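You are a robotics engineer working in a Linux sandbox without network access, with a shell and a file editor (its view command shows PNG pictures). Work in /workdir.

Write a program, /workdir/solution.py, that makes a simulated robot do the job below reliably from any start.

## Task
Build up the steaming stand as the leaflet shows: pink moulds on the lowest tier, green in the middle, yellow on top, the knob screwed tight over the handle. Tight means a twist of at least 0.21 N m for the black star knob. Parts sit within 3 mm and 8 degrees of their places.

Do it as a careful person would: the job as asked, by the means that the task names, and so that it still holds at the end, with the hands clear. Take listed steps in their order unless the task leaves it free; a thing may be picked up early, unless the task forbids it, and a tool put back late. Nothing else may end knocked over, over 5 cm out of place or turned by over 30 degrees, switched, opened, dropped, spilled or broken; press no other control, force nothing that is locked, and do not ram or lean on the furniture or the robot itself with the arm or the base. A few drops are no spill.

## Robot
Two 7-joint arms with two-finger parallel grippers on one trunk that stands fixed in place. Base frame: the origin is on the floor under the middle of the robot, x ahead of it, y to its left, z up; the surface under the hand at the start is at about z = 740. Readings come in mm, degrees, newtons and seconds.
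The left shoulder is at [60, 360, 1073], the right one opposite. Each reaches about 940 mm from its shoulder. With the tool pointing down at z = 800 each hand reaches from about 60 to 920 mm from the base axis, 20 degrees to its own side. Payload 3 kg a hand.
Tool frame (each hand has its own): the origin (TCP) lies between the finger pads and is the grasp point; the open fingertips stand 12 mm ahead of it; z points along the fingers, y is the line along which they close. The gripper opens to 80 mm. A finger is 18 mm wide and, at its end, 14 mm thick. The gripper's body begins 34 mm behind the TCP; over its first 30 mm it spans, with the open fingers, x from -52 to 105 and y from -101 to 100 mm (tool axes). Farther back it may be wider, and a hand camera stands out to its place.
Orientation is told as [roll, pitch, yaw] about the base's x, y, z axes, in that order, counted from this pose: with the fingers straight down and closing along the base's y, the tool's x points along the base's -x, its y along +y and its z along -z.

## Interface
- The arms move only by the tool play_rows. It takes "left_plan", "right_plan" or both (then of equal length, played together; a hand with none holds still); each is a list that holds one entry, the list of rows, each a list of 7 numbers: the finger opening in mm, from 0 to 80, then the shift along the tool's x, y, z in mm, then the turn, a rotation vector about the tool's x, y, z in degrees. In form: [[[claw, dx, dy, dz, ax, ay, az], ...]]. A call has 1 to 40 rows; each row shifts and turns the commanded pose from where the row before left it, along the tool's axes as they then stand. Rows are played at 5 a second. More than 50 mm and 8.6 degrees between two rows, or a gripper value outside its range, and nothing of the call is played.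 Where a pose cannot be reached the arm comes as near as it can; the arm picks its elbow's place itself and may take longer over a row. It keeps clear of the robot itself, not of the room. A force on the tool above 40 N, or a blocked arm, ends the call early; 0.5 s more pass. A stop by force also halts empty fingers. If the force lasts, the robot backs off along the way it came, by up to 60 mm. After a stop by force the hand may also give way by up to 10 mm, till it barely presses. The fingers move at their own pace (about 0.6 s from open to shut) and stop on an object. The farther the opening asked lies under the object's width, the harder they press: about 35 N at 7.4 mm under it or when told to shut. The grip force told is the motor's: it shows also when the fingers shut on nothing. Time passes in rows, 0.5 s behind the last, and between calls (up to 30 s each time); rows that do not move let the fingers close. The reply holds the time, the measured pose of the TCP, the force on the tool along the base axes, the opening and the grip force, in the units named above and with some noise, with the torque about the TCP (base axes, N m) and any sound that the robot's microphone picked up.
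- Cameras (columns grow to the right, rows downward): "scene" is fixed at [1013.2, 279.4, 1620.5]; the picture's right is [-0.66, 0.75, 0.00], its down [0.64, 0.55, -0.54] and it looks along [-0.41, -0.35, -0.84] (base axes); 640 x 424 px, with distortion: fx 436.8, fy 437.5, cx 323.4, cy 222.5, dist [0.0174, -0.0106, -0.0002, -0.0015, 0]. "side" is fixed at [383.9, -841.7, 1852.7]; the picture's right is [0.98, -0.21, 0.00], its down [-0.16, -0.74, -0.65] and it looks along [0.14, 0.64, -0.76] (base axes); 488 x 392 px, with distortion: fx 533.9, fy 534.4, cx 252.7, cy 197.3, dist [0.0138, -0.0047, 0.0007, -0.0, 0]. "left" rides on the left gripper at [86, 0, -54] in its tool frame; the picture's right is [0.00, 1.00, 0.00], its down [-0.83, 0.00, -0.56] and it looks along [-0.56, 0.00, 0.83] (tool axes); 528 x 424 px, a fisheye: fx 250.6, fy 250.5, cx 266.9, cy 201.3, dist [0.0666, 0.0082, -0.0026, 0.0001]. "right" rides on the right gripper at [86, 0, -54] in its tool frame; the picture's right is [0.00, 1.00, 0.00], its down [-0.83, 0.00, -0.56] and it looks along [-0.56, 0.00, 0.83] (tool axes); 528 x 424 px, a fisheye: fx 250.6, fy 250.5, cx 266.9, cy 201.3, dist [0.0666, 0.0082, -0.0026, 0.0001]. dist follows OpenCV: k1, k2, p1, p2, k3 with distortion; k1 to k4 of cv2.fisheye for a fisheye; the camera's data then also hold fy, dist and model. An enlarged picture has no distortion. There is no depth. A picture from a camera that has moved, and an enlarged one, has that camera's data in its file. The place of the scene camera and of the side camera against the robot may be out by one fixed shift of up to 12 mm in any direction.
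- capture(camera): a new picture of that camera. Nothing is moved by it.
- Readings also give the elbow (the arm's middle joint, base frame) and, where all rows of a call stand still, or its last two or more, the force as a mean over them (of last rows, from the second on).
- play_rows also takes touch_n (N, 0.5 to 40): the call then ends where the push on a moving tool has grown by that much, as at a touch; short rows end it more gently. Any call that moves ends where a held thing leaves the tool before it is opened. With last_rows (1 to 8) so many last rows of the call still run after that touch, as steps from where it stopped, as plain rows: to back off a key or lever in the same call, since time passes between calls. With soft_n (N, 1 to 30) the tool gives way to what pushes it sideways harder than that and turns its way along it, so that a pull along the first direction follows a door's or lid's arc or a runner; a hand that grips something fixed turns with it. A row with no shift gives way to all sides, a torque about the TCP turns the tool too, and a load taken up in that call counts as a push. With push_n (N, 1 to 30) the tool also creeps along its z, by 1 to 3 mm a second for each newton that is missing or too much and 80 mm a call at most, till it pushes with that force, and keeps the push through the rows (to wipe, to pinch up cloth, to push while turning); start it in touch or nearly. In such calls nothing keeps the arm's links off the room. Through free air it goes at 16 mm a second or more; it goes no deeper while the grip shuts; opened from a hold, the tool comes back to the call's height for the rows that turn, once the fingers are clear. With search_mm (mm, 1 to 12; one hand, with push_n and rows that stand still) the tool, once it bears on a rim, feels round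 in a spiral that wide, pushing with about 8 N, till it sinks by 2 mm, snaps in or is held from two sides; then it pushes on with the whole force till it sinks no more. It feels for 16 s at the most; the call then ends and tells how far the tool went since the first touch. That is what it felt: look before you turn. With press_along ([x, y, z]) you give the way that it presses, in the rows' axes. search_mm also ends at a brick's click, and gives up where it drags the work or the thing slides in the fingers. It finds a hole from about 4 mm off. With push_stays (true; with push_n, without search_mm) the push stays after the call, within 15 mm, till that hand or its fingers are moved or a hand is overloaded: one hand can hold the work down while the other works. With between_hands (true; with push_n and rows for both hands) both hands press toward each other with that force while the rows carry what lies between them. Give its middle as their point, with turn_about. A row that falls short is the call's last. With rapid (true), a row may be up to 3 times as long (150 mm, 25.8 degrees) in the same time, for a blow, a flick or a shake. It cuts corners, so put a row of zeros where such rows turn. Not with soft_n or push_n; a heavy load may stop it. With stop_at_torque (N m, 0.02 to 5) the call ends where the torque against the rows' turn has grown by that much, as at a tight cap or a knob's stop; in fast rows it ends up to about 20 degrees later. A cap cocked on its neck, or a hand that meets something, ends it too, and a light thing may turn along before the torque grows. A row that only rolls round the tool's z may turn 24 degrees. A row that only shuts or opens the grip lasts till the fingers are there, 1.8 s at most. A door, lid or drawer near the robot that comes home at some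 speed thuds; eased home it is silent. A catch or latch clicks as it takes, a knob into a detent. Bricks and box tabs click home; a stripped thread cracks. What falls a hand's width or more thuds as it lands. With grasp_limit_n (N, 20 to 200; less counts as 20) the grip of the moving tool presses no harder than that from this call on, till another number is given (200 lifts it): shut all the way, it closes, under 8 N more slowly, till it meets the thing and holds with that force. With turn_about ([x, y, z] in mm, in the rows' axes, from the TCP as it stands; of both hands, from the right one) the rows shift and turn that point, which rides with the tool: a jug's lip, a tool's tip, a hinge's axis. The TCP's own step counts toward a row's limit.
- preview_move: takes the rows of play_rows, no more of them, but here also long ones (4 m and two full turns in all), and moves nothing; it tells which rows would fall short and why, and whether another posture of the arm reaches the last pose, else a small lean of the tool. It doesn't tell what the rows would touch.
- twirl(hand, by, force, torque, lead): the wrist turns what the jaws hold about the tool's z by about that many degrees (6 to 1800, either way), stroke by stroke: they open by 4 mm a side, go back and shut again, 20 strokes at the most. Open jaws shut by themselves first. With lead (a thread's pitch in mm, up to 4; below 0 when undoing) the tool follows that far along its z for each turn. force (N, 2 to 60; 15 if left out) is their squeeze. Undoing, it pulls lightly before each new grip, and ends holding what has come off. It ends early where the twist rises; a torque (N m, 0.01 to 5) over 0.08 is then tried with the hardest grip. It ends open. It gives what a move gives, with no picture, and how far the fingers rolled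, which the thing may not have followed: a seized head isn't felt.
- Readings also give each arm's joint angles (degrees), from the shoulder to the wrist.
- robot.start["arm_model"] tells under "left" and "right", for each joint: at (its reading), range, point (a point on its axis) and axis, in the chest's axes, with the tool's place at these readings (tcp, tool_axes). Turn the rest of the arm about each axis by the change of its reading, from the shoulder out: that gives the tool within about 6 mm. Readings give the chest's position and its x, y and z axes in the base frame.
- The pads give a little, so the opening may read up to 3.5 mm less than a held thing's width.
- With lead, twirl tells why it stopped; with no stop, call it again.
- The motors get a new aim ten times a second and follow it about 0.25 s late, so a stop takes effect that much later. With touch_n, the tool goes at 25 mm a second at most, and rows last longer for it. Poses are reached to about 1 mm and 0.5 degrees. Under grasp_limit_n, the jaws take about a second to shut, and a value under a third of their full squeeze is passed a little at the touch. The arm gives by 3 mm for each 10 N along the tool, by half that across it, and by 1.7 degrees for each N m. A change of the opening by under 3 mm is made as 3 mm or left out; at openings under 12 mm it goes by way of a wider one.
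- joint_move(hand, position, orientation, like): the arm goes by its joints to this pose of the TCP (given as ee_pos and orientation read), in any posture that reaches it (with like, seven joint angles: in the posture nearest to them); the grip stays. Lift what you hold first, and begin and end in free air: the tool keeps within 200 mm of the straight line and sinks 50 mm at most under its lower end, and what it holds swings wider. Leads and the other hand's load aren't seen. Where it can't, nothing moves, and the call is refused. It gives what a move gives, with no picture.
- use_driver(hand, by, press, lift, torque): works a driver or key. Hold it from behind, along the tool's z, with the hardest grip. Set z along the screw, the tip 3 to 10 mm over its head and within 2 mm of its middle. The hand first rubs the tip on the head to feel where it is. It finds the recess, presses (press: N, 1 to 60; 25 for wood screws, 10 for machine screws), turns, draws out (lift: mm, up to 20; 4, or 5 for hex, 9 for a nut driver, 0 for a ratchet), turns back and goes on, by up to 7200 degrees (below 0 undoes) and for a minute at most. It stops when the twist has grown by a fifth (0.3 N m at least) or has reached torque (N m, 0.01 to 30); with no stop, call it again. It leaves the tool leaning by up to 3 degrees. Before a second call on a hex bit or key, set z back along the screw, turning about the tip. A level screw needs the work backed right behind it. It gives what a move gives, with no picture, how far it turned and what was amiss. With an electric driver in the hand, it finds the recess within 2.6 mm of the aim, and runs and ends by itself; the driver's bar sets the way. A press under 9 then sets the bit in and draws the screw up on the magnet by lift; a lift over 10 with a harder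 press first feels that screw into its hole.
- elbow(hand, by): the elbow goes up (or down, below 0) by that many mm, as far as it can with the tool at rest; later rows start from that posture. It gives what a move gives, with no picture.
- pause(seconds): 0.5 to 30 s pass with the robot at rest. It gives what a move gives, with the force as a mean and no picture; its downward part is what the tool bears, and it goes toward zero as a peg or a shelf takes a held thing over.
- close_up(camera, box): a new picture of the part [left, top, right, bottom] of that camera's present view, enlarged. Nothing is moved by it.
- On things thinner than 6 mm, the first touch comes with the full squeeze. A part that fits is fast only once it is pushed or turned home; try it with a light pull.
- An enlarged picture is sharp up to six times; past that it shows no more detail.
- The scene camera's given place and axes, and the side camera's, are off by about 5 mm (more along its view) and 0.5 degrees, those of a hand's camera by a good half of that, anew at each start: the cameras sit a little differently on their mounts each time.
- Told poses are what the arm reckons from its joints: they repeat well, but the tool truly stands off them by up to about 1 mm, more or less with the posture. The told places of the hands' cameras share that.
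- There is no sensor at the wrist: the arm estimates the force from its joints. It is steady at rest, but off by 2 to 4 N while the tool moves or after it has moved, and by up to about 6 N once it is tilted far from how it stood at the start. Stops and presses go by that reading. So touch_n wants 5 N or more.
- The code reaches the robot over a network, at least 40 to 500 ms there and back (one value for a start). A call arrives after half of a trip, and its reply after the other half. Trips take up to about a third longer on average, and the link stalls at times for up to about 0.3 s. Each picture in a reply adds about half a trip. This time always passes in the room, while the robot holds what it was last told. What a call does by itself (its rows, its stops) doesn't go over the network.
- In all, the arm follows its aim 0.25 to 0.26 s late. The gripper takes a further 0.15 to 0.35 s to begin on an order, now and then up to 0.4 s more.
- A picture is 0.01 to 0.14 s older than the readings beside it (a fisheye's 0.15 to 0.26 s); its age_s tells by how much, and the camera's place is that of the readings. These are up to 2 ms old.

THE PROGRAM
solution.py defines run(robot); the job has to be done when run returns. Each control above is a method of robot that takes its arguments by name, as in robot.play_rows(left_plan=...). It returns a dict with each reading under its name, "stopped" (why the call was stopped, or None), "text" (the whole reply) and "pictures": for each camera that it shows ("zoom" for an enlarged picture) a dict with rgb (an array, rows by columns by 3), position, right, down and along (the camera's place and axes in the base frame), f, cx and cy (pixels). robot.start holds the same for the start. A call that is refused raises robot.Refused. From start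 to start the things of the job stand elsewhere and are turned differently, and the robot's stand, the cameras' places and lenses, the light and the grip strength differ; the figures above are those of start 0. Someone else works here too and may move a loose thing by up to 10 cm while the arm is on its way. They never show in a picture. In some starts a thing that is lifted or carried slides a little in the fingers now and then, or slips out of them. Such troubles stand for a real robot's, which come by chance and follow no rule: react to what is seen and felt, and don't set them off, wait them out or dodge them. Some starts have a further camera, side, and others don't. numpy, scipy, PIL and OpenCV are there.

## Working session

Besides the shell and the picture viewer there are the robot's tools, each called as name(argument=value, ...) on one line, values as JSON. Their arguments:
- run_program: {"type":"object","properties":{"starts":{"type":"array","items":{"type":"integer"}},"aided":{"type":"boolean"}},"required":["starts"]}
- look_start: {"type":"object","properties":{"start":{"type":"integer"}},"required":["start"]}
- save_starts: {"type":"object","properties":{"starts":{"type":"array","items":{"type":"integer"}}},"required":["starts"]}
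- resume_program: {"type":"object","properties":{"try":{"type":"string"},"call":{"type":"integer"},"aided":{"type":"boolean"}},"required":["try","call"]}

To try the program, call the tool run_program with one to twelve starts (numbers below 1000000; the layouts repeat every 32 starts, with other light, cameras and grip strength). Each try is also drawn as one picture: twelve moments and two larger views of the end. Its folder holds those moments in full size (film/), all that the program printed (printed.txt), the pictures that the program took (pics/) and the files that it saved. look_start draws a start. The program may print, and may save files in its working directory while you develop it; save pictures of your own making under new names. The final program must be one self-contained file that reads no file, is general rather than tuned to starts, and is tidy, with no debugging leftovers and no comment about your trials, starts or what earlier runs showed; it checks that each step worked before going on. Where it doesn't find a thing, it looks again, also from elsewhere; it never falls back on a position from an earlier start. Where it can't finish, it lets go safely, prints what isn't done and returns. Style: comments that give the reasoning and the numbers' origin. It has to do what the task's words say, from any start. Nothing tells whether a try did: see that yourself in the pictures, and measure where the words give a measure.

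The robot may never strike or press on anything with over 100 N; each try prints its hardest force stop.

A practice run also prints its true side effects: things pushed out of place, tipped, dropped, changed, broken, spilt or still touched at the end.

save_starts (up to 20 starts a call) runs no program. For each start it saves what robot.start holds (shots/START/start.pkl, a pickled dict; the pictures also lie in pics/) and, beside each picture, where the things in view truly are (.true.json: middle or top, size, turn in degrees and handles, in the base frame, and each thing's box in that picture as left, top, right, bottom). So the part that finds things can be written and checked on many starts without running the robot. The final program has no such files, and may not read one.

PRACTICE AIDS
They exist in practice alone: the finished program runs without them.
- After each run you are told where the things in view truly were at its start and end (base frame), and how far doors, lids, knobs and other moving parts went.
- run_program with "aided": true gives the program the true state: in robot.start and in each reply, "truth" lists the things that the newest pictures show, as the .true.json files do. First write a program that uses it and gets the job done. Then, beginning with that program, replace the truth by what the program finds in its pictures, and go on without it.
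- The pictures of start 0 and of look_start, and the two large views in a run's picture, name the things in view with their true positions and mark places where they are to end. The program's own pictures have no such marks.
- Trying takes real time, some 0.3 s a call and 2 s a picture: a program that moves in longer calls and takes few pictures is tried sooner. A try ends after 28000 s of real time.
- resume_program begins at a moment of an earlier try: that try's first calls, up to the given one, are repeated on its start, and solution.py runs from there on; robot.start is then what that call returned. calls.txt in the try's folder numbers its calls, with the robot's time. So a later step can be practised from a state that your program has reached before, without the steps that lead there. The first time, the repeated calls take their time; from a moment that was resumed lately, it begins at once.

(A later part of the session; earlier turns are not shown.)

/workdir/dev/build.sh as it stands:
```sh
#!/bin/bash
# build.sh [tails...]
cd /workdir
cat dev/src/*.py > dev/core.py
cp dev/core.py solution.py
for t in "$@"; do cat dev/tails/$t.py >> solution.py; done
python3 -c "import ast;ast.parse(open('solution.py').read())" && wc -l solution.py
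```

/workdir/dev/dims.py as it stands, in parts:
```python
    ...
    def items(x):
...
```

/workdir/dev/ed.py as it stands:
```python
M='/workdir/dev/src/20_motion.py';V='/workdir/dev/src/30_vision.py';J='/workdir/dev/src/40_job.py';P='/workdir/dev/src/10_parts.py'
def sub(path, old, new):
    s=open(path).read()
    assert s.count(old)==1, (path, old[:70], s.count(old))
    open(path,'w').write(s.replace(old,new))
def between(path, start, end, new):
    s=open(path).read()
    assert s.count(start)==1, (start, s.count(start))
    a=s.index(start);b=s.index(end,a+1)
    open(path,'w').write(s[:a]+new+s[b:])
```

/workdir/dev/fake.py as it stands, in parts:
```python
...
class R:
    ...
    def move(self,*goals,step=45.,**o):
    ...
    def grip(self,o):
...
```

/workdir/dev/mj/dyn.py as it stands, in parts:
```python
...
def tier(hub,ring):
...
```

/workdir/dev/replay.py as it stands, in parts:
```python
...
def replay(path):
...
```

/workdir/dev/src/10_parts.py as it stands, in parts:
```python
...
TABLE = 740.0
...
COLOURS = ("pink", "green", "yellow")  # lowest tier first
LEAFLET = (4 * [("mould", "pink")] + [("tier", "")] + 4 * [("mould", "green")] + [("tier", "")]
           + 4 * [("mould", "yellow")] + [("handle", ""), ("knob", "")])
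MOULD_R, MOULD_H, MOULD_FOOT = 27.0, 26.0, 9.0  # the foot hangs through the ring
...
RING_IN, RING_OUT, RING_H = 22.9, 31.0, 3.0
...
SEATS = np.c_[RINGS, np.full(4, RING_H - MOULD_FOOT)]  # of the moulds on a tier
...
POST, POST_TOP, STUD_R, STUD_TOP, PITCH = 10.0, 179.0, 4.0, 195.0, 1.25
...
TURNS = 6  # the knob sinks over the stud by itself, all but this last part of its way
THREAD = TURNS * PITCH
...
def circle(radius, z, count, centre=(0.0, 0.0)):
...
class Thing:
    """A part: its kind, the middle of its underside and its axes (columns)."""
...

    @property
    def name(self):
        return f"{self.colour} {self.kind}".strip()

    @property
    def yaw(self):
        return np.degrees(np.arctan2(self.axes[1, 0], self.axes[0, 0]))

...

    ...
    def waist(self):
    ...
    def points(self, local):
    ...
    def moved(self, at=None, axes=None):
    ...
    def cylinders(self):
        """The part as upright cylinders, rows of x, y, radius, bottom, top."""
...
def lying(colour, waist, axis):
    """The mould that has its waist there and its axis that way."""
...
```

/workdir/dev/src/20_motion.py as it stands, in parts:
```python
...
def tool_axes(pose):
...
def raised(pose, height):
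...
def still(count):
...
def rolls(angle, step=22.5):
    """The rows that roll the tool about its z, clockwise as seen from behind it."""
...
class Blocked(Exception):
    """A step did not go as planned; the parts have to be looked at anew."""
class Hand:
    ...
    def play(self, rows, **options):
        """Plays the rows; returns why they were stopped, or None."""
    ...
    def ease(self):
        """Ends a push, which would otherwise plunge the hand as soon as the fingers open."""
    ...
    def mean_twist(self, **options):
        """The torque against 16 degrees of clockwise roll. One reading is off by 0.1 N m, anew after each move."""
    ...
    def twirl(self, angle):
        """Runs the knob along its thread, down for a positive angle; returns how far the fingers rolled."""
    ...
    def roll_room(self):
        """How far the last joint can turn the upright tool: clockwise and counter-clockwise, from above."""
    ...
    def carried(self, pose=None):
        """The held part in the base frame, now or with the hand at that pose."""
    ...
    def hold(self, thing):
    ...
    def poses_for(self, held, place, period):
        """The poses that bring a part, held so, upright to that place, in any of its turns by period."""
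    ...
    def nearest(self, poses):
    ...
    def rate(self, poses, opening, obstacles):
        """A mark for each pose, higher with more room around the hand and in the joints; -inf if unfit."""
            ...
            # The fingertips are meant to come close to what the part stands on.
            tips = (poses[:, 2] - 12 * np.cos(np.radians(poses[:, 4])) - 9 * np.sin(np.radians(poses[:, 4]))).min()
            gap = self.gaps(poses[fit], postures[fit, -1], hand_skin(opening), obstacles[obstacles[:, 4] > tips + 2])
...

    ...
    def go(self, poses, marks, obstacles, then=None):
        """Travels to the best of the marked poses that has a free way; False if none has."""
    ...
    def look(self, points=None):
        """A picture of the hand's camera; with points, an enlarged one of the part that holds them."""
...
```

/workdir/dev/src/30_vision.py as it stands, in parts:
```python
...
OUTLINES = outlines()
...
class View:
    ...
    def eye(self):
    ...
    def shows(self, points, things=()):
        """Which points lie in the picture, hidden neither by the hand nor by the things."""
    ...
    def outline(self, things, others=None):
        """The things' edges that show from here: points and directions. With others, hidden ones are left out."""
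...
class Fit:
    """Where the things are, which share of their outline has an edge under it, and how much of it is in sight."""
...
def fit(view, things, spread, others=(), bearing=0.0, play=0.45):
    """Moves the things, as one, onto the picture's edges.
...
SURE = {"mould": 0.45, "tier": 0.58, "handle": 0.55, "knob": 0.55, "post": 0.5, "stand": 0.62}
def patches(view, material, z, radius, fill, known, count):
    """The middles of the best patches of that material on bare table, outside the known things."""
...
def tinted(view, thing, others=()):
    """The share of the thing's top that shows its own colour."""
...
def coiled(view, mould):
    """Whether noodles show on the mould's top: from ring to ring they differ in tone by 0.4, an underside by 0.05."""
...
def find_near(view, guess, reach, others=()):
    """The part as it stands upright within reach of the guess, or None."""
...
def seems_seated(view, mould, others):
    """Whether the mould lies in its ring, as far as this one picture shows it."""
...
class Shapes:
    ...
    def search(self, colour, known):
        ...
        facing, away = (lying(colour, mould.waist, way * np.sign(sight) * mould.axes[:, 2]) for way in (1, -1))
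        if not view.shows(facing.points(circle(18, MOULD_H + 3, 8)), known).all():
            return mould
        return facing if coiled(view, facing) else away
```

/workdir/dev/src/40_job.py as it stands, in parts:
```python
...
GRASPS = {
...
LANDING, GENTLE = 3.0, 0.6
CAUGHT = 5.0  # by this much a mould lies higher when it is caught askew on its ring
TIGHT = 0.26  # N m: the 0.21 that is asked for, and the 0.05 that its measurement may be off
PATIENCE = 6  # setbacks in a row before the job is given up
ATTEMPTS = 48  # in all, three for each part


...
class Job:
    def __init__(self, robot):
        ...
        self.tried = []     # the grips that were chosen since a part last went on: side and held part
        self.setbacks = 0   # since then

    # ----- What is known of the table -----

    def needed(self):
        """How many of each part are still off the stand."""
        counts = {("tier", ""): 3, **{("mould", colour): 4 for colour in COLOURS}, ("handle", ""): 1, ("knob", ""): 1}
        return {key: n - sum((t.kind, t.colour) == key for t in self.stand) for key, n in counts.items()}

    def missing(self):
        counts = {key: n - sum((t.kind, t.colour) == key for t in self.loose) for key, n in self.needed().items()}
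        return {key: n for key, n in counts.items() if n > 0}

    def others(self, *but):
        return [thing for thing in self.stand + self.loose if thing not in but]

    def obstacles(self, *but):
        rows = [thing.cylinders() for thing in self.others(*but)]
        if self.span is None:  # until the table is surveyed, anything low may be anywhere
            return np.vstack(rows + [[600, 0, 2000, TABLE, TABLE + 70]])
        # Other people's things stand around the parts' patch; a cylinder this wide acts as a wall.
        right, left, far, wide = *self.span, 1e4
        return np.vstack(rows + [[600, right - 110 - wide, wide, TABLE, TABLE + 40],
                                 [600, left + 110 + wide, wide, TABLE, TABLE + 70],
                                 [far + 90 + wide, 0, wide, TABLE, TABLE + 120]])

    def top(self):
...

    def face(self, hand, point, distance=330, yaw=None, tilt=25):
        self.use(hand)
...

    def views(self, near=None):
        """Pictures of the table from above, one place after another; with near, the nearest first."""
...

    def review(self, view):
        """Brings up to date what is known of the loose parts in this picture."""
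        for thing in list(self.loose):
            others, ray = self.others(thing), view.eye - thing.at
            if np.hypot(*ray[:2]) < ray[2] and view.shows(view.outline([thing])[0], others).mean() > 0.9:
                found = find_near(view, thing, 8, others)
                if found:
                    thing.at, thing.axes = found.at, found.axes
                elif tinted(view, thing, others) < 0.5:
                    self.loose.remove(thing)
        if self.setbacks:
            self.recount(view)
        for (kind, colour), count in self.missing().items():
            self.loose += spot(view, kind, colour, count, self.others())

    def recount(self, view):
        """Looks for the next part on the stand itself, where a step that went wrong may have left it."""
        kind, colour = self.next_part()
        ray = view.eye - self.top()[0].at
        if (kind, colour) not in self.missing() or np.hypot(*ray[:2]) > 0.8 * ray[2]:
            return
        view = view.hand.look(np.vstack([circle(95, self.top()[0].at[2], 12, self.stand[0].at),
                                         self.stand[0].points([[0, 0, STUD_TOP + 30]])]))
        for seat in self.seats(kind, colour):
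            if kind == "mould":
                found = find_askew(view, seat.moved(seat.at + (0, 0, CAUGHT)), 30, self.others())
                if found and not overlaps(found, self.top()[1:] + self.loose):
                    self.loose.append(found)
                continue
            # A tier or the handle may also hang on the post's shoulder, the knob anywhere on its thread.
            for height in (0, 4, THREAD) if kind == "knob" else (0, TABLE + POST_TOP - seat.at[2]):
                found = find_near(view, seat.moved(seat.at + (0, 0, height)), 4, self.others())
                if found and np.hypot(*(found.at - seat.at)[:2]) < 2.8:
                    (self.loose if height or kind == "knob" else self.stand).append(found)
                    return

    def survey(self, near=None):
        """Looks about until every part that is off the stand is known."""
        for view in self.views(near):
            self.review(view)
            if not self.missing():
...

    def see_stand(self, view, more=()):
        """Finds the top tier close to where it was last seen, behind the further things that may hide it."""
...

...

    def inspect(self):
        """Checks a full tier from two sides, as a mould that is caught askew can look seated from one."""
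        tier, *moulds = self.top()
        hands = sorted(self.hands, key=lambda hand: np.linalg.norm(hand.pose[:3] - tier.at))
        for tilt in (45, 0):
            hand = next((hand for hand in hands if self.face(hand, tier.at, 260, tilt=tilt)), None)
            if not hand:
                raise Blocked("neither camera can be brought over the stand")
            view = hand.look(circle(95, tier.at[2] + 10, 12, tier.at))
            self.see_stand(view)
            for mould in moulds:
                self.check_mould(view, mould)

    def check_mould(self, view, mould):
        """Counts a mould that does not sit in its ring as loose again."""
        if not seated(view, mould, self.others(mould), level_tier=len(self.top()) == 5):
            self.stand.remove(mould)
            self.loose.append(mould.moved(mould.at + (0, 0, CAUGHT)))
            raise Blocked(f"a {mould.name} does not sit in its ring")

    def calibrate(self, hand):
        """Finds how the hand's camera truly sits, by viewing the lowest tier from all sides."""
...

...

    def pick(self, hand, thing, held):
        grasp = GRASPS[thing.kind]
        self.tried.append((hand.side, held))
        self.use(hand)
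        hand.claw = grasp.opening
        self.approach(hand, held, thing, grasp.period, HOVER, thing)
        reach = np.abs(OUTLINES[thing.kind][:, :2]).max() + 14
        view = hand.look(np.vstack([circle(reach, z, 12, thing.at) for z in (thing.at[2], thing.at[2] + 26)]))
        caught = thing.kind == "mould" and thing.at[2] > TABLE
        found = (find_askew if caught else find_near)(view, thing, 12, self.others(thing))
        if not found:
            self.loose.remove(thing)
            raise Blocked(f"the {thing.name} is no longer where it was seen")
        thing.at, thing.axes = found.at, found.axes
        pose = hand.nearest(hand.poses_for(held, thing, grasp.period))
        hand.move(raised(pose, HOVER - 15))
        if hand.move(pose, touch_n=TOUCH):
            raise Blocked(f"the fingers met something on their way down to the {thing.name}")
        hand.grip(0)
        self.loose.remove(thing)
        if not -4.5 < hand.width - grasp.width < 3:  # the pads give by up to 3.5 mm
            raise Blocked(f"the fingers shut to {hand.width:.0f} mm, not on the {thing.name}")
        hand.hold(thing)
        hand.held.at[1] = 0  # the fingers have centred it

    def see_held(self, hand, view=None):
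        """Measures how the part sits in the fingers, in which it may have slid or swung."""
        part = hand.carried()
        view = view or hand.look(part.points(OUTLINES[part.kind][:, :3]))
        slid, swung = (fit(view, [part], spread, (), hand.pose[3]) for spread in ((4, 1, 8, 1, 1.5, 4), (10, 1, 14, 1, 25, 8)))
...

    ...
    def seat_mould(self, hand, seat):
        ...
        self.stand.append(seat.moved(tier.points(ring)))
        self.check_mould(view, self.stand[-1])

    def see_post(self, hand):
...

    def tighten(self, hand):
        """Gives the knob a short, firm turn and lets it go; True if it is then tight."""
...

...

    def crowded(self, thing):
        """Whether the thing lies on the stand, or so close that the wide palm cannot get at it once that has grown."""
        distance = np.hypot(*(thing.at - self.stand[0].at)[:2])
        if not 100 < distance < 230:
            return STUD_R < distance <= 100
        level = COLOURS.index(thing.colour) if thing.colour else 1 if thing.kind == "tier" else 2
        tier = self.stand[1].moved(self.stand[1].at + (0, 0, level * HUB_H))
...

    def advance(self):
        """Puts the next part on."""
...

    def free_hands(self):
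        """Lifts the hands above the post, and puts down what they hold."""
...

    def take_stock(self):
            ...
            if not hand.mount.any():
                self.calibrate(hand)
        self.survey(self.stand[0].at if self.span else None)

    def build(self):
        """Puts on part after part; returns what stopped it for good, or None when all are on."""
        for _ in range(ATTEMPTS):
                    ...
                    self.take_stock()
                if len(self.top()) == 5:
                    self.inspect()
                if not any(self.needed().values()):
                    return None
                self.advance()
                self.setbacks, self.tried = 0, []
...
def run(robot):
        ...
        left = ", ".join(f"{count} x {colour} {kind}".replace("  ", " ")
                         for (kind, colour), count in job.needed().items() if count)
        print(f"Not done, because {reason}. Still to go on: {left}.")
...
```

```bash
cd /workdir/dev; python3 - <<'EOF'
from ed import *
sub(P,'''    @property
    def name(self):''','''    @property
    def key(self):
        return self.kind, self.colour

    @property
    def name(self):''')
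sub(M,'''9 * np.sin(np.radians(poses[:, 4]))).min()''','''9 * abs(np.sin(np.radians(poses[:, 4])))).min()''')
sub(V,'''        if not view.shows(facing.points(circle(18, MOULD_H + 3, 8)), known).all():
            return mould
        return facing if coiled(view, facing) else away
''','''        if view.shows(facing.points(circle(18, MOULD_H + 3, 8)), known).all():
            mould = facing if coiled(view, facing) else away
        return mould if mould.astray else Thing("mould", np.r_[mould.waist[:2], TABLE], colour=colour)
''')
sub(J,'''CAUGHT = 5.0  # by this much a mould lies higher when it is caught askew on its ring
''','')
sub(J,'''ATTEMPTS = 48  # in all, three for each part
''','''ATTEMPTS = 96  # in all: three for each part, and as many again to take parts off and put them back
TILTS = (-25, -12, 0, 12, 25, 35, 45, 53)  # beyond these, camera or palm would touch the table
''')
sub(J,'''        self.setbacks = 0   # since then
''','''        self.setbacks = 0   # since then
        self.thread = 0.0   # degrees that the knob on the post has still to turn before it bears
        self.tight = False
''')
between(J,'    def needed(self):','    def others(self','''    def needed(self):
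        """How many of each part are still off the stand."""
        return Counter(LEAFLET) - Counter(thing.key for thing in self.stand[2:])

    def missing(self):
        return self.needed() - Counter(thing.key for thing in self.loose)

    def in_order(self):
        """Whether no part is on the stand without all those that the leaflet puts on before it."""
        return [thing.key for thing in self.stand[2:]] == LEAFLET[:len(self.stand) - 2]

    def next_part(self):
        """The kind and colour of the part that goes on next; None if none can."""
        return LEAFLET[len(self.stand) - 2] if self.in_order() and self.needed() else None

    def forget(self, thing):
        (self.loose if thing in self.loose else self.stand).remove(thing)

    def from_post(self, thing):
        return np.hypot(*(thing.at - self.stand[0].at)[:2])

''')
between(J,'    def face(self, hand, point','    def views(self','''    def face(self, hand, point, distance=330, yaw=None, tilt=25, sight=25):
        """Turns the hand's camera on the point. A sight of 25 degrees is the middle of what the fingers leave free."""
        self.use(hand)
        yaw = hand.pose[3] if yaw is None else yaw
        return hand.face(np.array(point, float), distance, self.obstacles(), yaw, tilt, sight)

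    def around(self, point, distance, reach):
        """The shapes within reach of the point, seen from four sides and slanting enough to show under a tier."""
        hands = sorted(self.hands, key=lambda hand: 0.5 * np.linalg.norm(hand.pose[:2] - point[:2]) - hand.sign * point[1])
        for hand in hands:
            yaws, views = 180 - hand.sign * np.array([-45, 45, 135, 225]), []
            for yaw in yaws[::1 if abs(yaws[0] - hand.pose[3]) < 135 else -1]:
                if self.face(hand, point, distance, yaw, tilt=0, sight=47):
                    views.append(hand.look(point + reach * np.vstack([np.eye(3), -np.eye(3)])))
            if len(views) > 2:
                return Shapes(views, point, reach)
        raise Blocked("neither camera can be brought to look from all sides")

    def locate(self, point, colour):
        """The mould of that colour that lies near the point, however it lies; or None."""
        return self.around(point, 250, 80).search(colour, self.others())

''')
between(J,'    def review(self, view):','    def see_stand(','''    def review(self, view):
        """Brings up to date what is known of the loose parts in this picture."""
        for thing in [thing for thing in self.loose if not thing.astray]:
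            others, ray = self.others(thing), view.eye - thing.at
            if np.hypot(*ray[:2]) < ray[2] and view.shows(view.outline([thing])[0], others).mean() > 0.9:
                found = find_near(view, thing, 8, others)
                if found:
                    thing.at, thing.axes = found.at, found.axes
                elif tinted(view, thing, others) < 0.5:
                    self.loose.remove(thing)
        if self.setbacks and self.next_part() in self.missing() and self.next_part()[0] != "mould":
            self.recount(view, self.seats(*self.next_part())[0])
        for (kind, colour), count in self.missing().items():
            self.loose += spot(view, kind, colour, count, self.others(), self.setbacks > 0)

    def recount(self, view, seat):
        """Looks for the next part on the post itself, where a step that went wrong may have left it."""
        ray = view.eye - seat.at
        if np.hypot(*ray[:2]) > 0.8 * ray[2]:
            return
        view = view.hand.look(np.vstack([circle(95, self.top()[0].at[2], 12, seat.at),
                                         self.stand[0].points([[0, 0, STUD_TOP + 30]])]))
        # A tier or the handle may also hang on the post's shoulder, the knob anywhere on its thread.
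        for height in (0, 4, THREAD) if seat.kind == "knob" else (0, TABLE + POST_TOP - seat.at[2]):
            found = find_near(view, seat.moved(seat.at + (0, 0, height)), 4, self.others())
            if found and self.from_post(found) < 2.8:
                (self.stand if seat.kind == "knob" or not height else self.loose).append(found)
                return

    def survey(self, near=None):
        """Looks about until every part that is off the stand is known."""
        decoys = []
        for view in self.views(near):
            self.review(view)
            # A mould that has fallen may lie on its side or on its head.
            for colour in COLOURS if self.setbacks else ():
                for middle in patches(view, colour, TABLE + 20, 24, 0.3, self.others() + decoys,
                                      self.missing()["mould", colour]):
                    found = self.locate(middle, colour)
                    (self.loose if found else decoys).append(found or lying(colour, middle, (0, 0, 1)))
            if not self.missing():
                break
        rows = np.vstack([thing.at for thing in self.others()])
        span = rows[:, 1].min(), rows[:, 1].max(), rows[:, 0].max()
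        self.span = span if self.span is None else (min(span[0], self.span[0]), *np.maximum(span, self.span)[1:])

    def fit_stand(self, view, top, others=()):
        """Fits the top tier with its moulds. These have a millimetre of play, and a loose tier rocks."""
        rock = 0 if self.top()[0] is self.stand[1] else 2
        found = fit(view, top, (4, 4, 0, rock, rock, 4), others, play=1.2)
        if found.match < SURE["stand"] and len(top) > 1:
            # With moulds out of their places, the steel between them still tells; a little less surely.
            bare = fit(view, top[:1], (4, 4, 0, rock, rock, 4), [*others, *top[1:]], play=1.2)
            if bare.match - 0.1 > found.match:
                return Fit(bare.things + top[1:], bare.match - 0.1, found.sight)
        return found

''')
between(J,'    def inspect(self):','    def calibrate(','''    def inspect(self):
        """Finds anew which moulds sit in their rings, and how others lie near the stand; False if any has left."""
        middle = np.r_[self.stand[0].at[:2], self.top()[0].at[2] - 20]
        shapes = self.around(middle, 310, 135)
        self.see_stand(shapes.views[-1])
        self.loose = [thing for thing in self.loose if not thing.astray or self.from_post(thing) > 100]
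        stand, colours = [], iter(COLOURS)
        for part in [part for part in self.stand if part.kind != "mould"]:
            stand.append(part)
            colour = part.kind == "tier" and next(colours)
            for at in part.points(SEATS) if colour else ():
                known = [thing for thing in self.others() if thing.colour != colour or np.linalg.norm(thing.at - at) > 30]
                if shapes.seated(Thing("mould", at, colour=colour), known):
                    stand.append(Thing("mould", at, colour=colour))
        whole, self.stand = len(stand) >= len(self.stand), stand
        for colour in COLOURS:
            while self.missing()["mould", colour] and (found := shapes.search(colour, self.others())):
                self.loose.append(found)
        return whole

''')
between(J,'    def pick(self, hand, thing, held):','    def see_held(','''    def pick(self, hand, thing, held):
        grasp = GRASPS[thing.kind]
        self.tried.append((hand.side, held))
        self.use(hand)
        hand.claw = grasp.opening
        self.approach(hand, held, thing, grasp.period, HOVER, thing)
        reach = np.abs(OUTLINES[thing.kind][:, :2]).max() + 14
        view = hand.look(np.vstack([circle(reach, z, 12, thing.at) for z in (thing.at[2], thing.at[2] + 26)]))
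        found = find_near(view, thing, 12, self.others(thing))
        if not found:
            self.forget(thing)
            raise Blocked(f"the {thing.name} is no longer where it was seen")
        thing.at, thing.axes = found.at, found.axes
        # The pads give by up to 3.5 mm.
        self.seize(hand, thing, hand.nearest(hand.poses_for(held, thing, grasp.period)), grasp.width - 4.5)
        hand.held.at[1] = 0  # the fingers have centred it

    def seize(self, hand, thing, pose, narrowest):
        """Goes down to that pose and shuts the fingers on the thing."""
        hand.move(raised(pose, HOVER - 15))
        if hand.move(pose, touch_n=TOUCH):
            raise Blocked(f"the fingers met something on their way down to the {thing.name}")
        hand.grip(0)
        self.forget(thing)
        if not narrowest < hand.width < GRASPS[thing.kind].width + 4:
            raise Blocked(f"the fingers shut to {hand.width:.0f} mm, not on the {thing.name}")
        hand.hold(thing)

''')
sub(J,'''        self.check_mould(view, self.stand[-1])
''','''        if not all(seems_seated(view, mould, self.others(mould)) for mould in self.top()[1:]):
            raise Blocked(f"a {seat.name} does not seem to sit in its ring")
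''')
between(J,'    def tighten(self, hand):','    def crowded(','''    def wrench(self, hand, angle):
        """Shuts the fingers hard on the knob and turns it slowly; returns whether the twist rose. The push stays."""
        room = hand.roll_room()[int(angle < 0)]
        hand.move(np.r_[hand.pose[:3], hand.pose[3] + np.sign(angle) * max(abs(angle) + 45 - room, 0), 0])
        hand.grip(0)
        if abs(hand.width - GRASPS["knob"].width) > 4:
            raise Blocked("the knob is no longer between the fingers")
        return hand.play(np.vstack([still(3), rolls(angle, 5)]), stop_at_torque=0.3 if angle > 0 else 0.6, **PUSH)

    def tighten(self, hand):
        """Gives the knob a firm turn and lets it go; True if it is then tight."""
        bears = self.wrench(hand, 110)
        if bears:  # from here the twist grows by 0.014 N m a degree
            hand.play(still(4), **PUSH)
            twist = hand.mean_twist(**PUSH)
        hand.ease()
        hand.grip(GRASPS["knob"].opening)
        if not bears:
            return False
        # The same roll with open fingers tells how much of that reading was the wrist's own friction.
        hand.play(rolls(-16))
        free = hand.mean_twist()
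        log("twist", twist, free)
        return twist - free > TIGHT

    def let_be(self, hand):
        """Counts the held knob as part of the stand, so that nothing tries to lift it off its thread."""
        self.stand.append(hand.carried())
        hand.held = None

    def screw_down(self, hand):
        """Screws the held knob, which is on its thread, down until it is tight."""
        self.let_be(hand)
        # The quick strokes stop short, because they would jolt the stand once the knob bears.
        for _ in range(5):
            if self.thread > 60:
                self.thread -= hand.twirl(min(self.thread - 45, 1000))
        hand.grip(GRASPS["knob"].opening)
        # These slow strokes are enough for the whole thread, should the quick ones have slipped.
        if not any(self.tighten(hand) for _ in range(22)):
            raise Blocked("the knob does not get tight")
        self.tight = True
        hand.move(raised(hand.pose, 40))
        self.confirm(hand, self.stand.pop())

    # ----- Putting right -----

    def unscrew(self, hand):
        """Turns the held knob off its thread."""
        in_hand, self.tight = hand.held, False
        self.let_be(hand)
        hand.grip(GRASPS["knob"].opening)
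        self.wrench(hand, -50)
        hand.ease()
        hand.grip(GRASPS["knob"].opening)
        for _ in range(5):
            self.thread += hand.twirl(-1000)
            if hand.width < GRASPS["knob"].width + 2:  # it ends holding what has come off
                hand.grip(0)
                self.stand.pop()
                hand.held = in_hand
                return
        raise Blocked("the knob does not come off")

    def relay(self, thing):
        """Moves the thing to a roomy place on the table within reach of both hands; False if it cannot be taken."""
        mounted = thing in self.stand
        plan = self.choose([thing], self.free_places(thing), rough=not mounted)
        if not plan:
            return False
        _, place, hand, held = plan
        self.pick(hand, thing, held)
        if mounted and thing.kind == "knob":
            self.unscrew(hand)
        if self.from_post(thing) < STUD_R:
            hand.move(raised(hand.pose, TABLE + STUD_TOP + 12 - hand.carried().at[2]))
        self.set_down(hand, [place] + self.free_places(thing))
        self.tried.pop()
        return True

    def reach_for(self, mould):
        """Travels above the best grip on a mould that lies anyhow; returns the hand and that pose."""
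        floors = [part.at[2] + RING_H for part in self.stand if part.kind == "tier" and self.from_post(mould) < 100]
        floor, plans = max([TABLE] + [z for z in floors if z < mould.waist[2]]), []
        for hand in self.hands:
            poses = np.array([[*mould.waist, yaw, tilt] for yaw in hand.yaws(7) for tilt in TILTS])
            axes = tool_axes(poses)
            poses[:, 2] = np.maximum(poses[:, 2], floor + 2.5 + 9 * np.abs(axes[:, 2, ::2]).sum(1))
            poses[:, :3] -= 3 * axes[..., 2]
            # The fingers should shut across the mould's axis, and a tilt that the hand can take should right it.
            x, y, z = (mould.axes[:, 2] @ axes).T
            askew, upright = np.degrees([np.arcsin(np.abs(y).clip(0, 1)), np.arctan2(x, -z)])
            marks = hand.rate(poses, GRASPS["mould"].opening, self.obstacles(mould)) - 0.7 * askew.clip(0, 35)
            marks -= 0.4 * (np.abs(upright - upright.clip(TILTS[0], TILTS[-1])) - 15).clip(0)
            # After a setback, another grip gets its chance.
            marks += np.random.default_rng(self.setbacks).normal(0, max(self.setbacks - 1, 0), len(marks))
            plans.append((hand, poses, marks))
        for hand, poses, marks in sorted(plans, key=lambda plan: -plan[2].max()):
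            if np.isfinite(marks.max()):
                self.use(hand)
                hand.claw = GRASPS["mould"].opening
                if hand.go(raised(poses, HOVER), marks, self.obstacles(), poses):
                    return hand, poses[np.abs(raised(poses, HOVER) - hand.pose).sum(1).argmin()]
        raise Blocked(f"no grip can take the {mould.name} from where it lies")

    def right(self, stray):
        """Puts a mould that is astray on the table, as upright as it can. From its head that takes two goes."""
        self.loose.remove(stray)
        mould = self.locate(stray.waist, stray.colour)
        if not mould:
            raise Blocked(f"the {stray.name} is no longer where it was seen")
        self.loose.append(mould)
        if not mould.astray:
            return
        hand, pose = self.reach_for(mould)
        log("right", pose, "axis in tool", mould.axes[:, 2] @ tool_axes(pose))
        self.seize(hand, mould, pose, MOULD_H - 4.5)
        if mould.waist[2] < self.top()[0].at[2] and self.from_post(mould) < 125:  # out from under the rings first
            outward = (mould.at - self.stand[0].at)[:2] * (125 / self.from_post(mould) - 1)
            hand.move(hand.pose + np.r_[outward, 4, 0, 0], touch_n=TOUCH)
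        # Taken across its axis, the mould has turned square to the fingers. It is put down as if it
        # were an upright one that stood on its lowest point.
        axis = hand.held.axes[:, 2] * (1, hand.width < 1.8 * MOULD_R, 1)
        hand.held = lying(mould.colour, hand.held.waist, axis / np.linalg.norm(axis))
        pose = np.r_[np.zeros(4), np.clip(np.degrees(np.arctan2(axis[0], -axis[2])), TILTS[0], TILTS[-1])]
        bottom, back = hand.carried(pose).cylinders()[:, 3].min(), tool_axes(pose).T
        hand.held = hand.held.moved(back @ (0, 0, bottom), back)
        self.set_down(hand, self.free_places(hand.carried()))
        self.loose[-1] = lying(mould.colour, self.loose[-1].waist, (1, 0, 0))  # astray until it is seen standing
        if self.from_post(mould) < 100:
            self.inspect()

    # ----- The whole job -----

    def fetch(self, kind, colour):
        """Takes a part of that kind in a grip that can put it on; returns the hand and the seat."""
        things = [thing for thing in self.loose if thing.key == (kind, colour)]
        if not things:
            raise Blocked(f"no {Thing(kind, np.zeros(3), colour=colour).name} can be found")
        plan = self.choose(things, self.seats(kind, colour))
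        if not plan:
            # Bring the part to a better place or, failing that, a neighbour that is in the way.
            neighbours = [other for other in self.loose if 0 < np.linalg.norm(other.at - things[0].at) < 160]
            if any(self.relay(thing) for thing in things + neighbours):
                things = [thing for thing in self.loose if thing.key == (kind, colour)]
                plan = self.choose(things, self.seats(kind, colour))
        if not plan:
            raise Blocked(f"no grip can put the {things[0].name} on")
        thing, seat, hand, held = plan
        self.pick(hand, thing, held)
        return hand, seat

''')
sub(J,'''        distance = np.hypot(*(thing.at - self.stand[0].at)[:2])
        if not 100 < distance < 230:
            return STUD_R < distance <= 100
''','''        if not 100 < self.from_post(thing) < 230:
            return STUD_R < self.from_post(thing) <= 100
''')
between(J,'    def advance(self):','    def free_hands(','''    def put_on(self, kind, colour):
        for thing in list(self.loose):
            if self.crowded(thing):
                self.relay(thing)
        hand, seat = self.fetch(kind, colour)
        if kind == "mould":
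            self.seat_mould(hand, seat)
        elif kind == "knob":
            self.lower(hand, 0, THREAD + 4)
            self.thread, self.tight = 360 * TURNS, False
            self.screw_down(hand)
        else:
            self.slide_on(hand)

    def advance(self):
        """Takes the next step: puts right what has gone wrong, from the top down, or else goes on with the leaflet."""
        stray = max((thing for thing in self.loose if thing.astray), key=lambda thing: thing.waist[2], default=None)
        last = self.stand[-1]
        if stray and (self.in_order() or stray.waist[2] > last.at[2]):
            return self.right(stray)
        if not self.in_order():
            if not self.relay(last):
                raise Blocked(f"no grip can take the {last.name} off again")
        elif self.needed():
            self.put_on(*self.next_part())
        else:  # the knob is on, but the screwing was cut short
            plan = self.choose([last], [last])
            if not plan:
                raise Blocked("no grip can turn the knob")
            self.pick(plan[2], last, plan[3])
            self.screw_down(plan[2])
        # A full tier is checked before it is covered, and so is one that has just been uncovered.
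        if (len(self.top()) == 5 or last.kind == "tier" and last not in self.stand) and not self.inspect():
            raise Blocked("a mould has left its ring")

''')
sub(J,'''                self.calibrate(hand)
        self.survey(self.stand[0].at if self.span else None)
''','''                self.calibrate(hand)
        if self.span:
            self.inspect()
        self.survey(self.stand[0].at if self.span else None)
''')
sub(J,'''                if len(self.top()) == 5:
                    self.inspect()
                if not any(self.needed().values()):
                    return None
''','''                if self.tight and not self.needed():
                    return None
''')
sub(J,'''TIGHT = 0.26''','''# The stand is loose. Pressed on the table with 15 N it takes 0.45 N m before it turns along, which
# also keeps the thread from harm; from 25 N on the pads would slide down the knob.
PUSH = dict(push_n=15, push_stays=True)
TIGHT = 0.26''')
sub(J,'''for (kind, colour), count in job.needed().items() if count)''','''for (kind, colour), count in job.needed().items())''')
EOF
grep -n "def choose" -A18 src/40_job.py | head -30; ./build.sh; cat fake.py | head -80
```

```text
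331:    def choose(self, things, seats, rough=False):
332-        """The next thing, seat, hand and grip, such that the other things can still reach the other seats."""
333-        if not seats:
334-            return None
335-        ways = grips(things[0].kind, rough)
336-        marks = self.options(things, seats, ways)
337-        best = marks.max((2, 3)).clip(-100)
338-        pairs = [pair for pair in zip(*linear_sum_assignment(-best))
339-                 if best[pair] > -100 and (rough or self.balances(seats[pair[1]]))]
340-        if not pairs:
341-            return None
342-        # The hardest pair goes first, while the tier is still empty around its seat.
343-        pair = min(pairs, key=lambda pair: best[pair])
344-        hand, way = np.unravel_index(marks[pair].argmax(), marks[pair].shape)
345-        return things[pair[0]], seats[pair[1]], self.hands[hand], ways[way][0]
346-
347-    def balances(self, seat):
348-        """A loose tier tips under one mould, or two side by side; so its second goes opposite the first."""
349-        tier, *moulds = self.top()
1802 solution.py
"""Kinematic dry run of the whole job with vision stubbed."""
import sys;sys.path.insert(0,'/workdir/dev')
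import core,time,pickle,traceback
from util import *
class R:
    class Refused(Exception): pass
def dry(s,seed=0,verbose=False,jitter=0):
    rng=np.random.default_rng(1000*seed+s)
    r=R();r.start=pickle.load(open(f'/workdir/shots/{s}/start.pkl','rb'))
    J=Job(r);W=truth(s)
    J.stand=[t for t in W if t.kind=='post']+[t for t in W if t.kind=='tier' and t.at[2]>745]
    J.loose=[t for t in W if t not in J.stand]
    def free(t,at): return clearance(np.array([[at]]),np.abs(t.moved(np.zeros(3)).cylinders()[:,:2]).max()*1.42+t.cylinders()[:,2].max() if t.kind!='post' else 88,np.vstack([o.cylinders() for o in J.others(t,*(J.stand if t.kind=='post' else []))]))[0]
    for (kind,col),n in J.missing().items():
        for _ in range(n):
            t=Thing(kind,np.zeros(3),turn(z=rng.uniform(0,360)),col)
            while True:
                at=np.r_[rng.uniform(360,800 if kind=='knob' else 870),rng.uniform(-410,150),TABLE]
                if free(t,at)>25: break
            t.at=at;J.loose.append(t)
    if jitter:
        for t in [J.stand[0]]+list(rng.choice(J.loose,3,replace=False)):
            for _ in range(30):
                a=rng.uniform(0,7);at=t.at+rng.uniform(30,100)*np.r_[np.cos(a),np.sin(a),0]
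                if free(t,at)>10 and at[0]<885 and -430<at[1]<200:
                    if t.kind=='post': J.follow(t,t.moved(at,turn(z=rng.uniform(-15,15))@t.axes))
                    else: t.at=at
                    break
    rows=np.vstack([t.at for t in J.others()]);J.span=rows[:,1].min(),rows[:,1].max(),rows[:,0].max()
    S=dict(gap=99,slack=99,rows=0,ev=[],where='')
    def move(self,*goals,step=45.,**o):
        for g in goals:
            ch=g-self.pose;n=int(np.ceil(max(np.linalg.norm(ch[:3])/20,np.hypot(*ch[3:])/8,0.1)));S['rows']+=n/2+1
            P=np.linspace(self.pose,g,n+1)[1:]
            post,sl=self.arm.follow(self.joints,P[None]);self.joints=post[0,-1]
            obs=np.vstack([t.cylinders() for t in J.others(S.get('target'))])
            gap=self.gaps(P,post[0],hand_skin(self.claw if self.claw else self.width),obs).min()
            if gap<S['gap']: S['gap']=gap;S['where']=S.get('step')+(f' {sys._getframe(1).f_code.co_name}/{sys._getframe(2).f_code.co_name}/{sys._getframe(3).f_code.co_name} {self.side} {np.round(P[0])} {np.round(g)}' if gap<0.5 else '')
            if verbose and sl[0]<4 and S.setdefault('n',0)<4: S['n']+=1;print('   slack',round(sl[0],1) if np.isfinite(sl[0]) else sl[0],S.get('step'),[sys._getframe(k).f_code.co_name for k in (1,2,3)],self.side,np.round(self.pose),np.round(g),np.round(post[0,0]),np.round(self.joints))
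            S['slack']=min(S['slack'],sl[0])
            self.pose=g.copy();self.axes=tool_axes(g)
        if self.claw: self.width=self.claw
    def grip(self,o):
        self.claw=float(o);self.width=o or GRASPS[S['target'].kind].width-1.3
    Hand.move=move;Hand.grip=grip;Hand.look=lambda self,p=None:None
    core.find_near=lambda v,g,*a:g.moved(g.at+np.r_[rng.normal(0,0.8,2),0])
    def ffit(v,things,spread,others=(),bearing=0,play=0): return Fit(things,1,1)
    core.fit=ffit
    def held(self,h,v=None):
        p=h.carried();h.hold(p.moved(p.at+[rng.normal(0,.5),rng.normal(0,.5),-abs(rng.normal(0,1))*(v is not None or p.kind!='mould')],turn(*(tool_axes(h.pose)[:,1]*rng.normal(0,0.6)))@p.axes))
    Job.see_held=held;Job.survey=lambda *a:None;Job.find_stand=lambda *a:None
    Job.see_stand=Job.search_stand=lambda *a,**k:True;core.seated=lambda *a,**k:True;core.sweep=lambda v,t,*a:t
    if not hasattr(Job,'_pick'): Job._pick=Job.pick
    def pick(self,h,t,g):
        S['target']=t;S['step']=t.name;S['ev'].append(f'{t.name[0]}{h.side[0].upper()}{np.degrees(np.arctan2(g.axes[0,2],-g.axes[2,2])):.0f}')
        Job._pick(self,h,t,g);S['target']=None
    Job.pick=pick
    def screw(self,h):
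        pose=self.line_up(h);h.move(pose);self.stand.append(self.release(h))
    Job.screw_on=screw
    core.print=lambda *a:S['ev'].append('['+str(a[0])[9:]+']')
    t=time.time()
    Job.take_stock=lambda *a:None
    e=J.build();J.leave();res='FAIL '+str(e) if e else 'ok'
    print(s,res,f"gap {S['gap']:.1f} ({S['where']}) slack {S['slack']:.0f} rows {S['rows']:.0f} cpu {time.time()-t:.0f}",' '.join(S['ev']) if verbose or res!='ok' else [e for e in S['ev'] if e[0]=='['] or '',len(S['ev']),flush=True)
    return J
if __name__=='__main__':
    a=sys.argv[1:];seed=int(a[0]);S=[int(x) for x in a[1:]]
    for s in S: dry(s,seed,len(S)<5,seed>0)
```

```bash
cd /workdir/dev; python3 - <<'EOF'
from ed import *
sub(J,'''        if self.setbacks and self.next_part() in self.missing() and self.next_part()[0] != "mould":
            self.recount(view, self.seats(*self.next_part())[0])
''','''        threaded = next((key for key in self.needed() if key[0] != "mould"), None)
        if self.setbacks and threaded in self.missing():
            self.recount(view, self.seats(*threaded)[0])
''')
sub(J,'Looks for the next part on the post itself, where','Looks whether the next part for the post is on it already, where')
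between(J,'    def next_part(self):','    def forget(','')
sub(J,'self.put_on(*self.next_part())','self.put_on(*LEAFLET[len(self.stand) - 2])')
sub(J,'''        self.tight = True
        hand.move(raised(hand.pose, 40))
        self.confirm(hand, self.stand.pop())
''','''        hand.move(raised(hand.pose, 40))
        self.confirm(hand, self.stand.pop())
        self.tight = True
''')
EOF
./build.sh; cat util.py | head -40; cat dry.sh; cat tails/t8.py | head -30; python3 -c "
import pickle,numpy as np
from replay import *
v,*_=replay('/workdir/runs/045_start17/fit231.pkl');print({k:x for k,x in v.picture.items() if k!='rgb'});print(v.hand.brown)
for p in ((130,230),(455,320),(170,330),(50,50),(270,290)): print(v.rgb[p[1],p[0]])"
```

```text
1799 solution.py
import sys,pickle,json,glob,time
sys.path.insert(0,'/workdir/dev')
from core import *
from PIL import Image
np.set_printoptions(suppress=True,precision=2,linewidth=170)
class FR: pass
def truth_world(T):
    out=[]
    for t in T:
        n=t['name'];at=np.r_[t['centre'][:2],TABLE]
        if 'mould' in n: out.append(Thing('mould',at,colour=n.split()[0]))
        elif 'tier' in n: out.append(Thing('tier',at,turn(z=t['yaw'])))
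        elif 'base' in n: out+=[Thing('post',at,turn(z=t['yaw'])),Thing('tier',at+[0,0,LOWEST_TIER],turn(z=t['yaw']))]
        elif 'handle' in n: out.append(Thing('handle',at,turn(z=t['yaw'])))
    return out
def truth(s): return truth_world(json.load(open(f'/workdir/shots/{s}/truth.json')))
def hands(s):
    r=FR();r.start=pickle.load(open(f'/workdir/shots/{s%32}/start.pkl','rb'))
    return {h:Hand(r,h) for h in ('left','right')}
def load(s):
    f=sorted(glob.glob(f'/workdir/runs/01[0-4]_start{s}/log.pkl'))[-1]
    log,am=pickle.load(open(f,'rb'));H=hands(s);out=[]
    for tag,side,pic,tool in log:
        h=H[side];h.pose[:3],h.axes,h.width=tool
        if tag=='start': h.brown=np.median(chroma(pic['rgb'])[30:260,90:-90],axis=(0,1))
        v=View(pic,h);v.tag=tag;out.append(v)
    return out,H
def draw(v,P,s=2,col=(255,0,0),im=None,gamma=0.75):
    if im is None:
        im=cv2.resize(v.rgb,None,fx=s,fy=s,interpolation=cv2.INTER_CUBIC);im=(255*(im/255.)**gamma).astype(np.uint8)
    if len(P):
      for u,w in v.project(np.array(P)):
        if abs(u)<3000 and abs(w)<3000: cv2.circle(im,(int(((u+.5)*s-.5)*8),int(((w+.5)*s-.5)*8)),8,col,-1,cv2.LINE_AA,3)
    return im
def mont(ims,cols,out='/workdir/view/a.png'):
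    h=max(i.shape[0] for i in ims);w=max(i.shape[1] for i in ims);L=[]
    for i in ims:
        if i.ndim==2: i=np.dstack([i]*3)
        c=np.zeros((h,w,3),np.uint8);c[:i.shape[0],:i.shape[1]]=i;L.append(c)
    while len(L)%cols: L.append(L[0]*0)
#!/bin/bash
cd /workdir; export OMP_NUM_THREADS=1 OPENBLAS_NUM_THREADS=1
python3 dev/fake.py $1 $(seq 0 2 31) > /tmp/d0.txt 2>&1 & python3 dev/fake.py $1 $(seq 1 2 31) > /tmp/d1.txt 2>&1; wait; cat /tmp/d0.txt /tmp/d1.txt | sort -n | cut -c1-330

def run(robot):
    import json
    out=open('exp.json','w');rng=np.random.default_rng(int(abs(robot.start['left_ee_pos'][0])*10))
    J=Job(robot);J.span=(-300,300,900)
    def shift(h,d,n,**o):
        rows=np.tile(np.r_[h.axes.T@d/n,0,0,0],(n,1));h.play(np.vstack([rows,still(3)]),**o)
    for h in J.hands:
        J.use(h);done=0
        for _ in range(12):
            if done>=4: break
            p=np.array([rng.uniform(600,720),rng.uniform(-120,120),1000,0,rng.choice([25,35,45])]);p[3]=rng.choice(h.yaws(15))
            ob=np.array([[600,0,2000,TABLE,TABLE+200.]])
            m=h.rate(p[None],64,ob)
            if not m[0]>16 or not h.go(p[None],m,ob): continue
            done+=1
            for v in 'ABCDABCD':
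                g=p+np.r_[rng.uniform(-2,2,2),0,0,0]
                h.move(raised(p,35));h.move(raised(g,10),touch_n=7);E=[h.pose-raised(g,10)]
                g=g+np.r_[rng.normal(0,0.3,2),0,0,0]
                if v=='A':
                    h.move(raised(g,3),touch_n=7);E.append(h.pose-raised(g,3))
                    h.move(raised(g,-0.7),step=0.6,touch_n=7)
                elif v=='B':
                    shift(h,raised(g,3)[:3]-h.pose[:3],2,touch_n=7);E.append(h.pose-raised(g,3))
                    shift(h,np.array([0,0,g[2]-0.7-h.pose[2]]),6,touch_n=7)
                elif v=='C':
                    shift(h,raised(g,3)[:3]-h.pose[:3],2,touch_n=7);E.append(h.pose-raised(g,3))
                    shift(h,raised(g,-0.7)[:3]-h.pose[:3],6,touch_n=7)
                else:
{'position': array([ 624.5,   48.4, 1104.8]), 'right': array([-0.64, -0.77, -0.  ]), 'down': array([-0.75,  0.63, -0.18]), 'along': array([ 0.14, -0.12, -0.98]), 'f': 599.6, 'cx': 268.0, 'cy': 367.5, 'age_s': 0.235}
[0.19 0.34]
[244 221 132]
[ 81 156  72]
[203 194 177]
[108  90  69]
[227 222 207]
```

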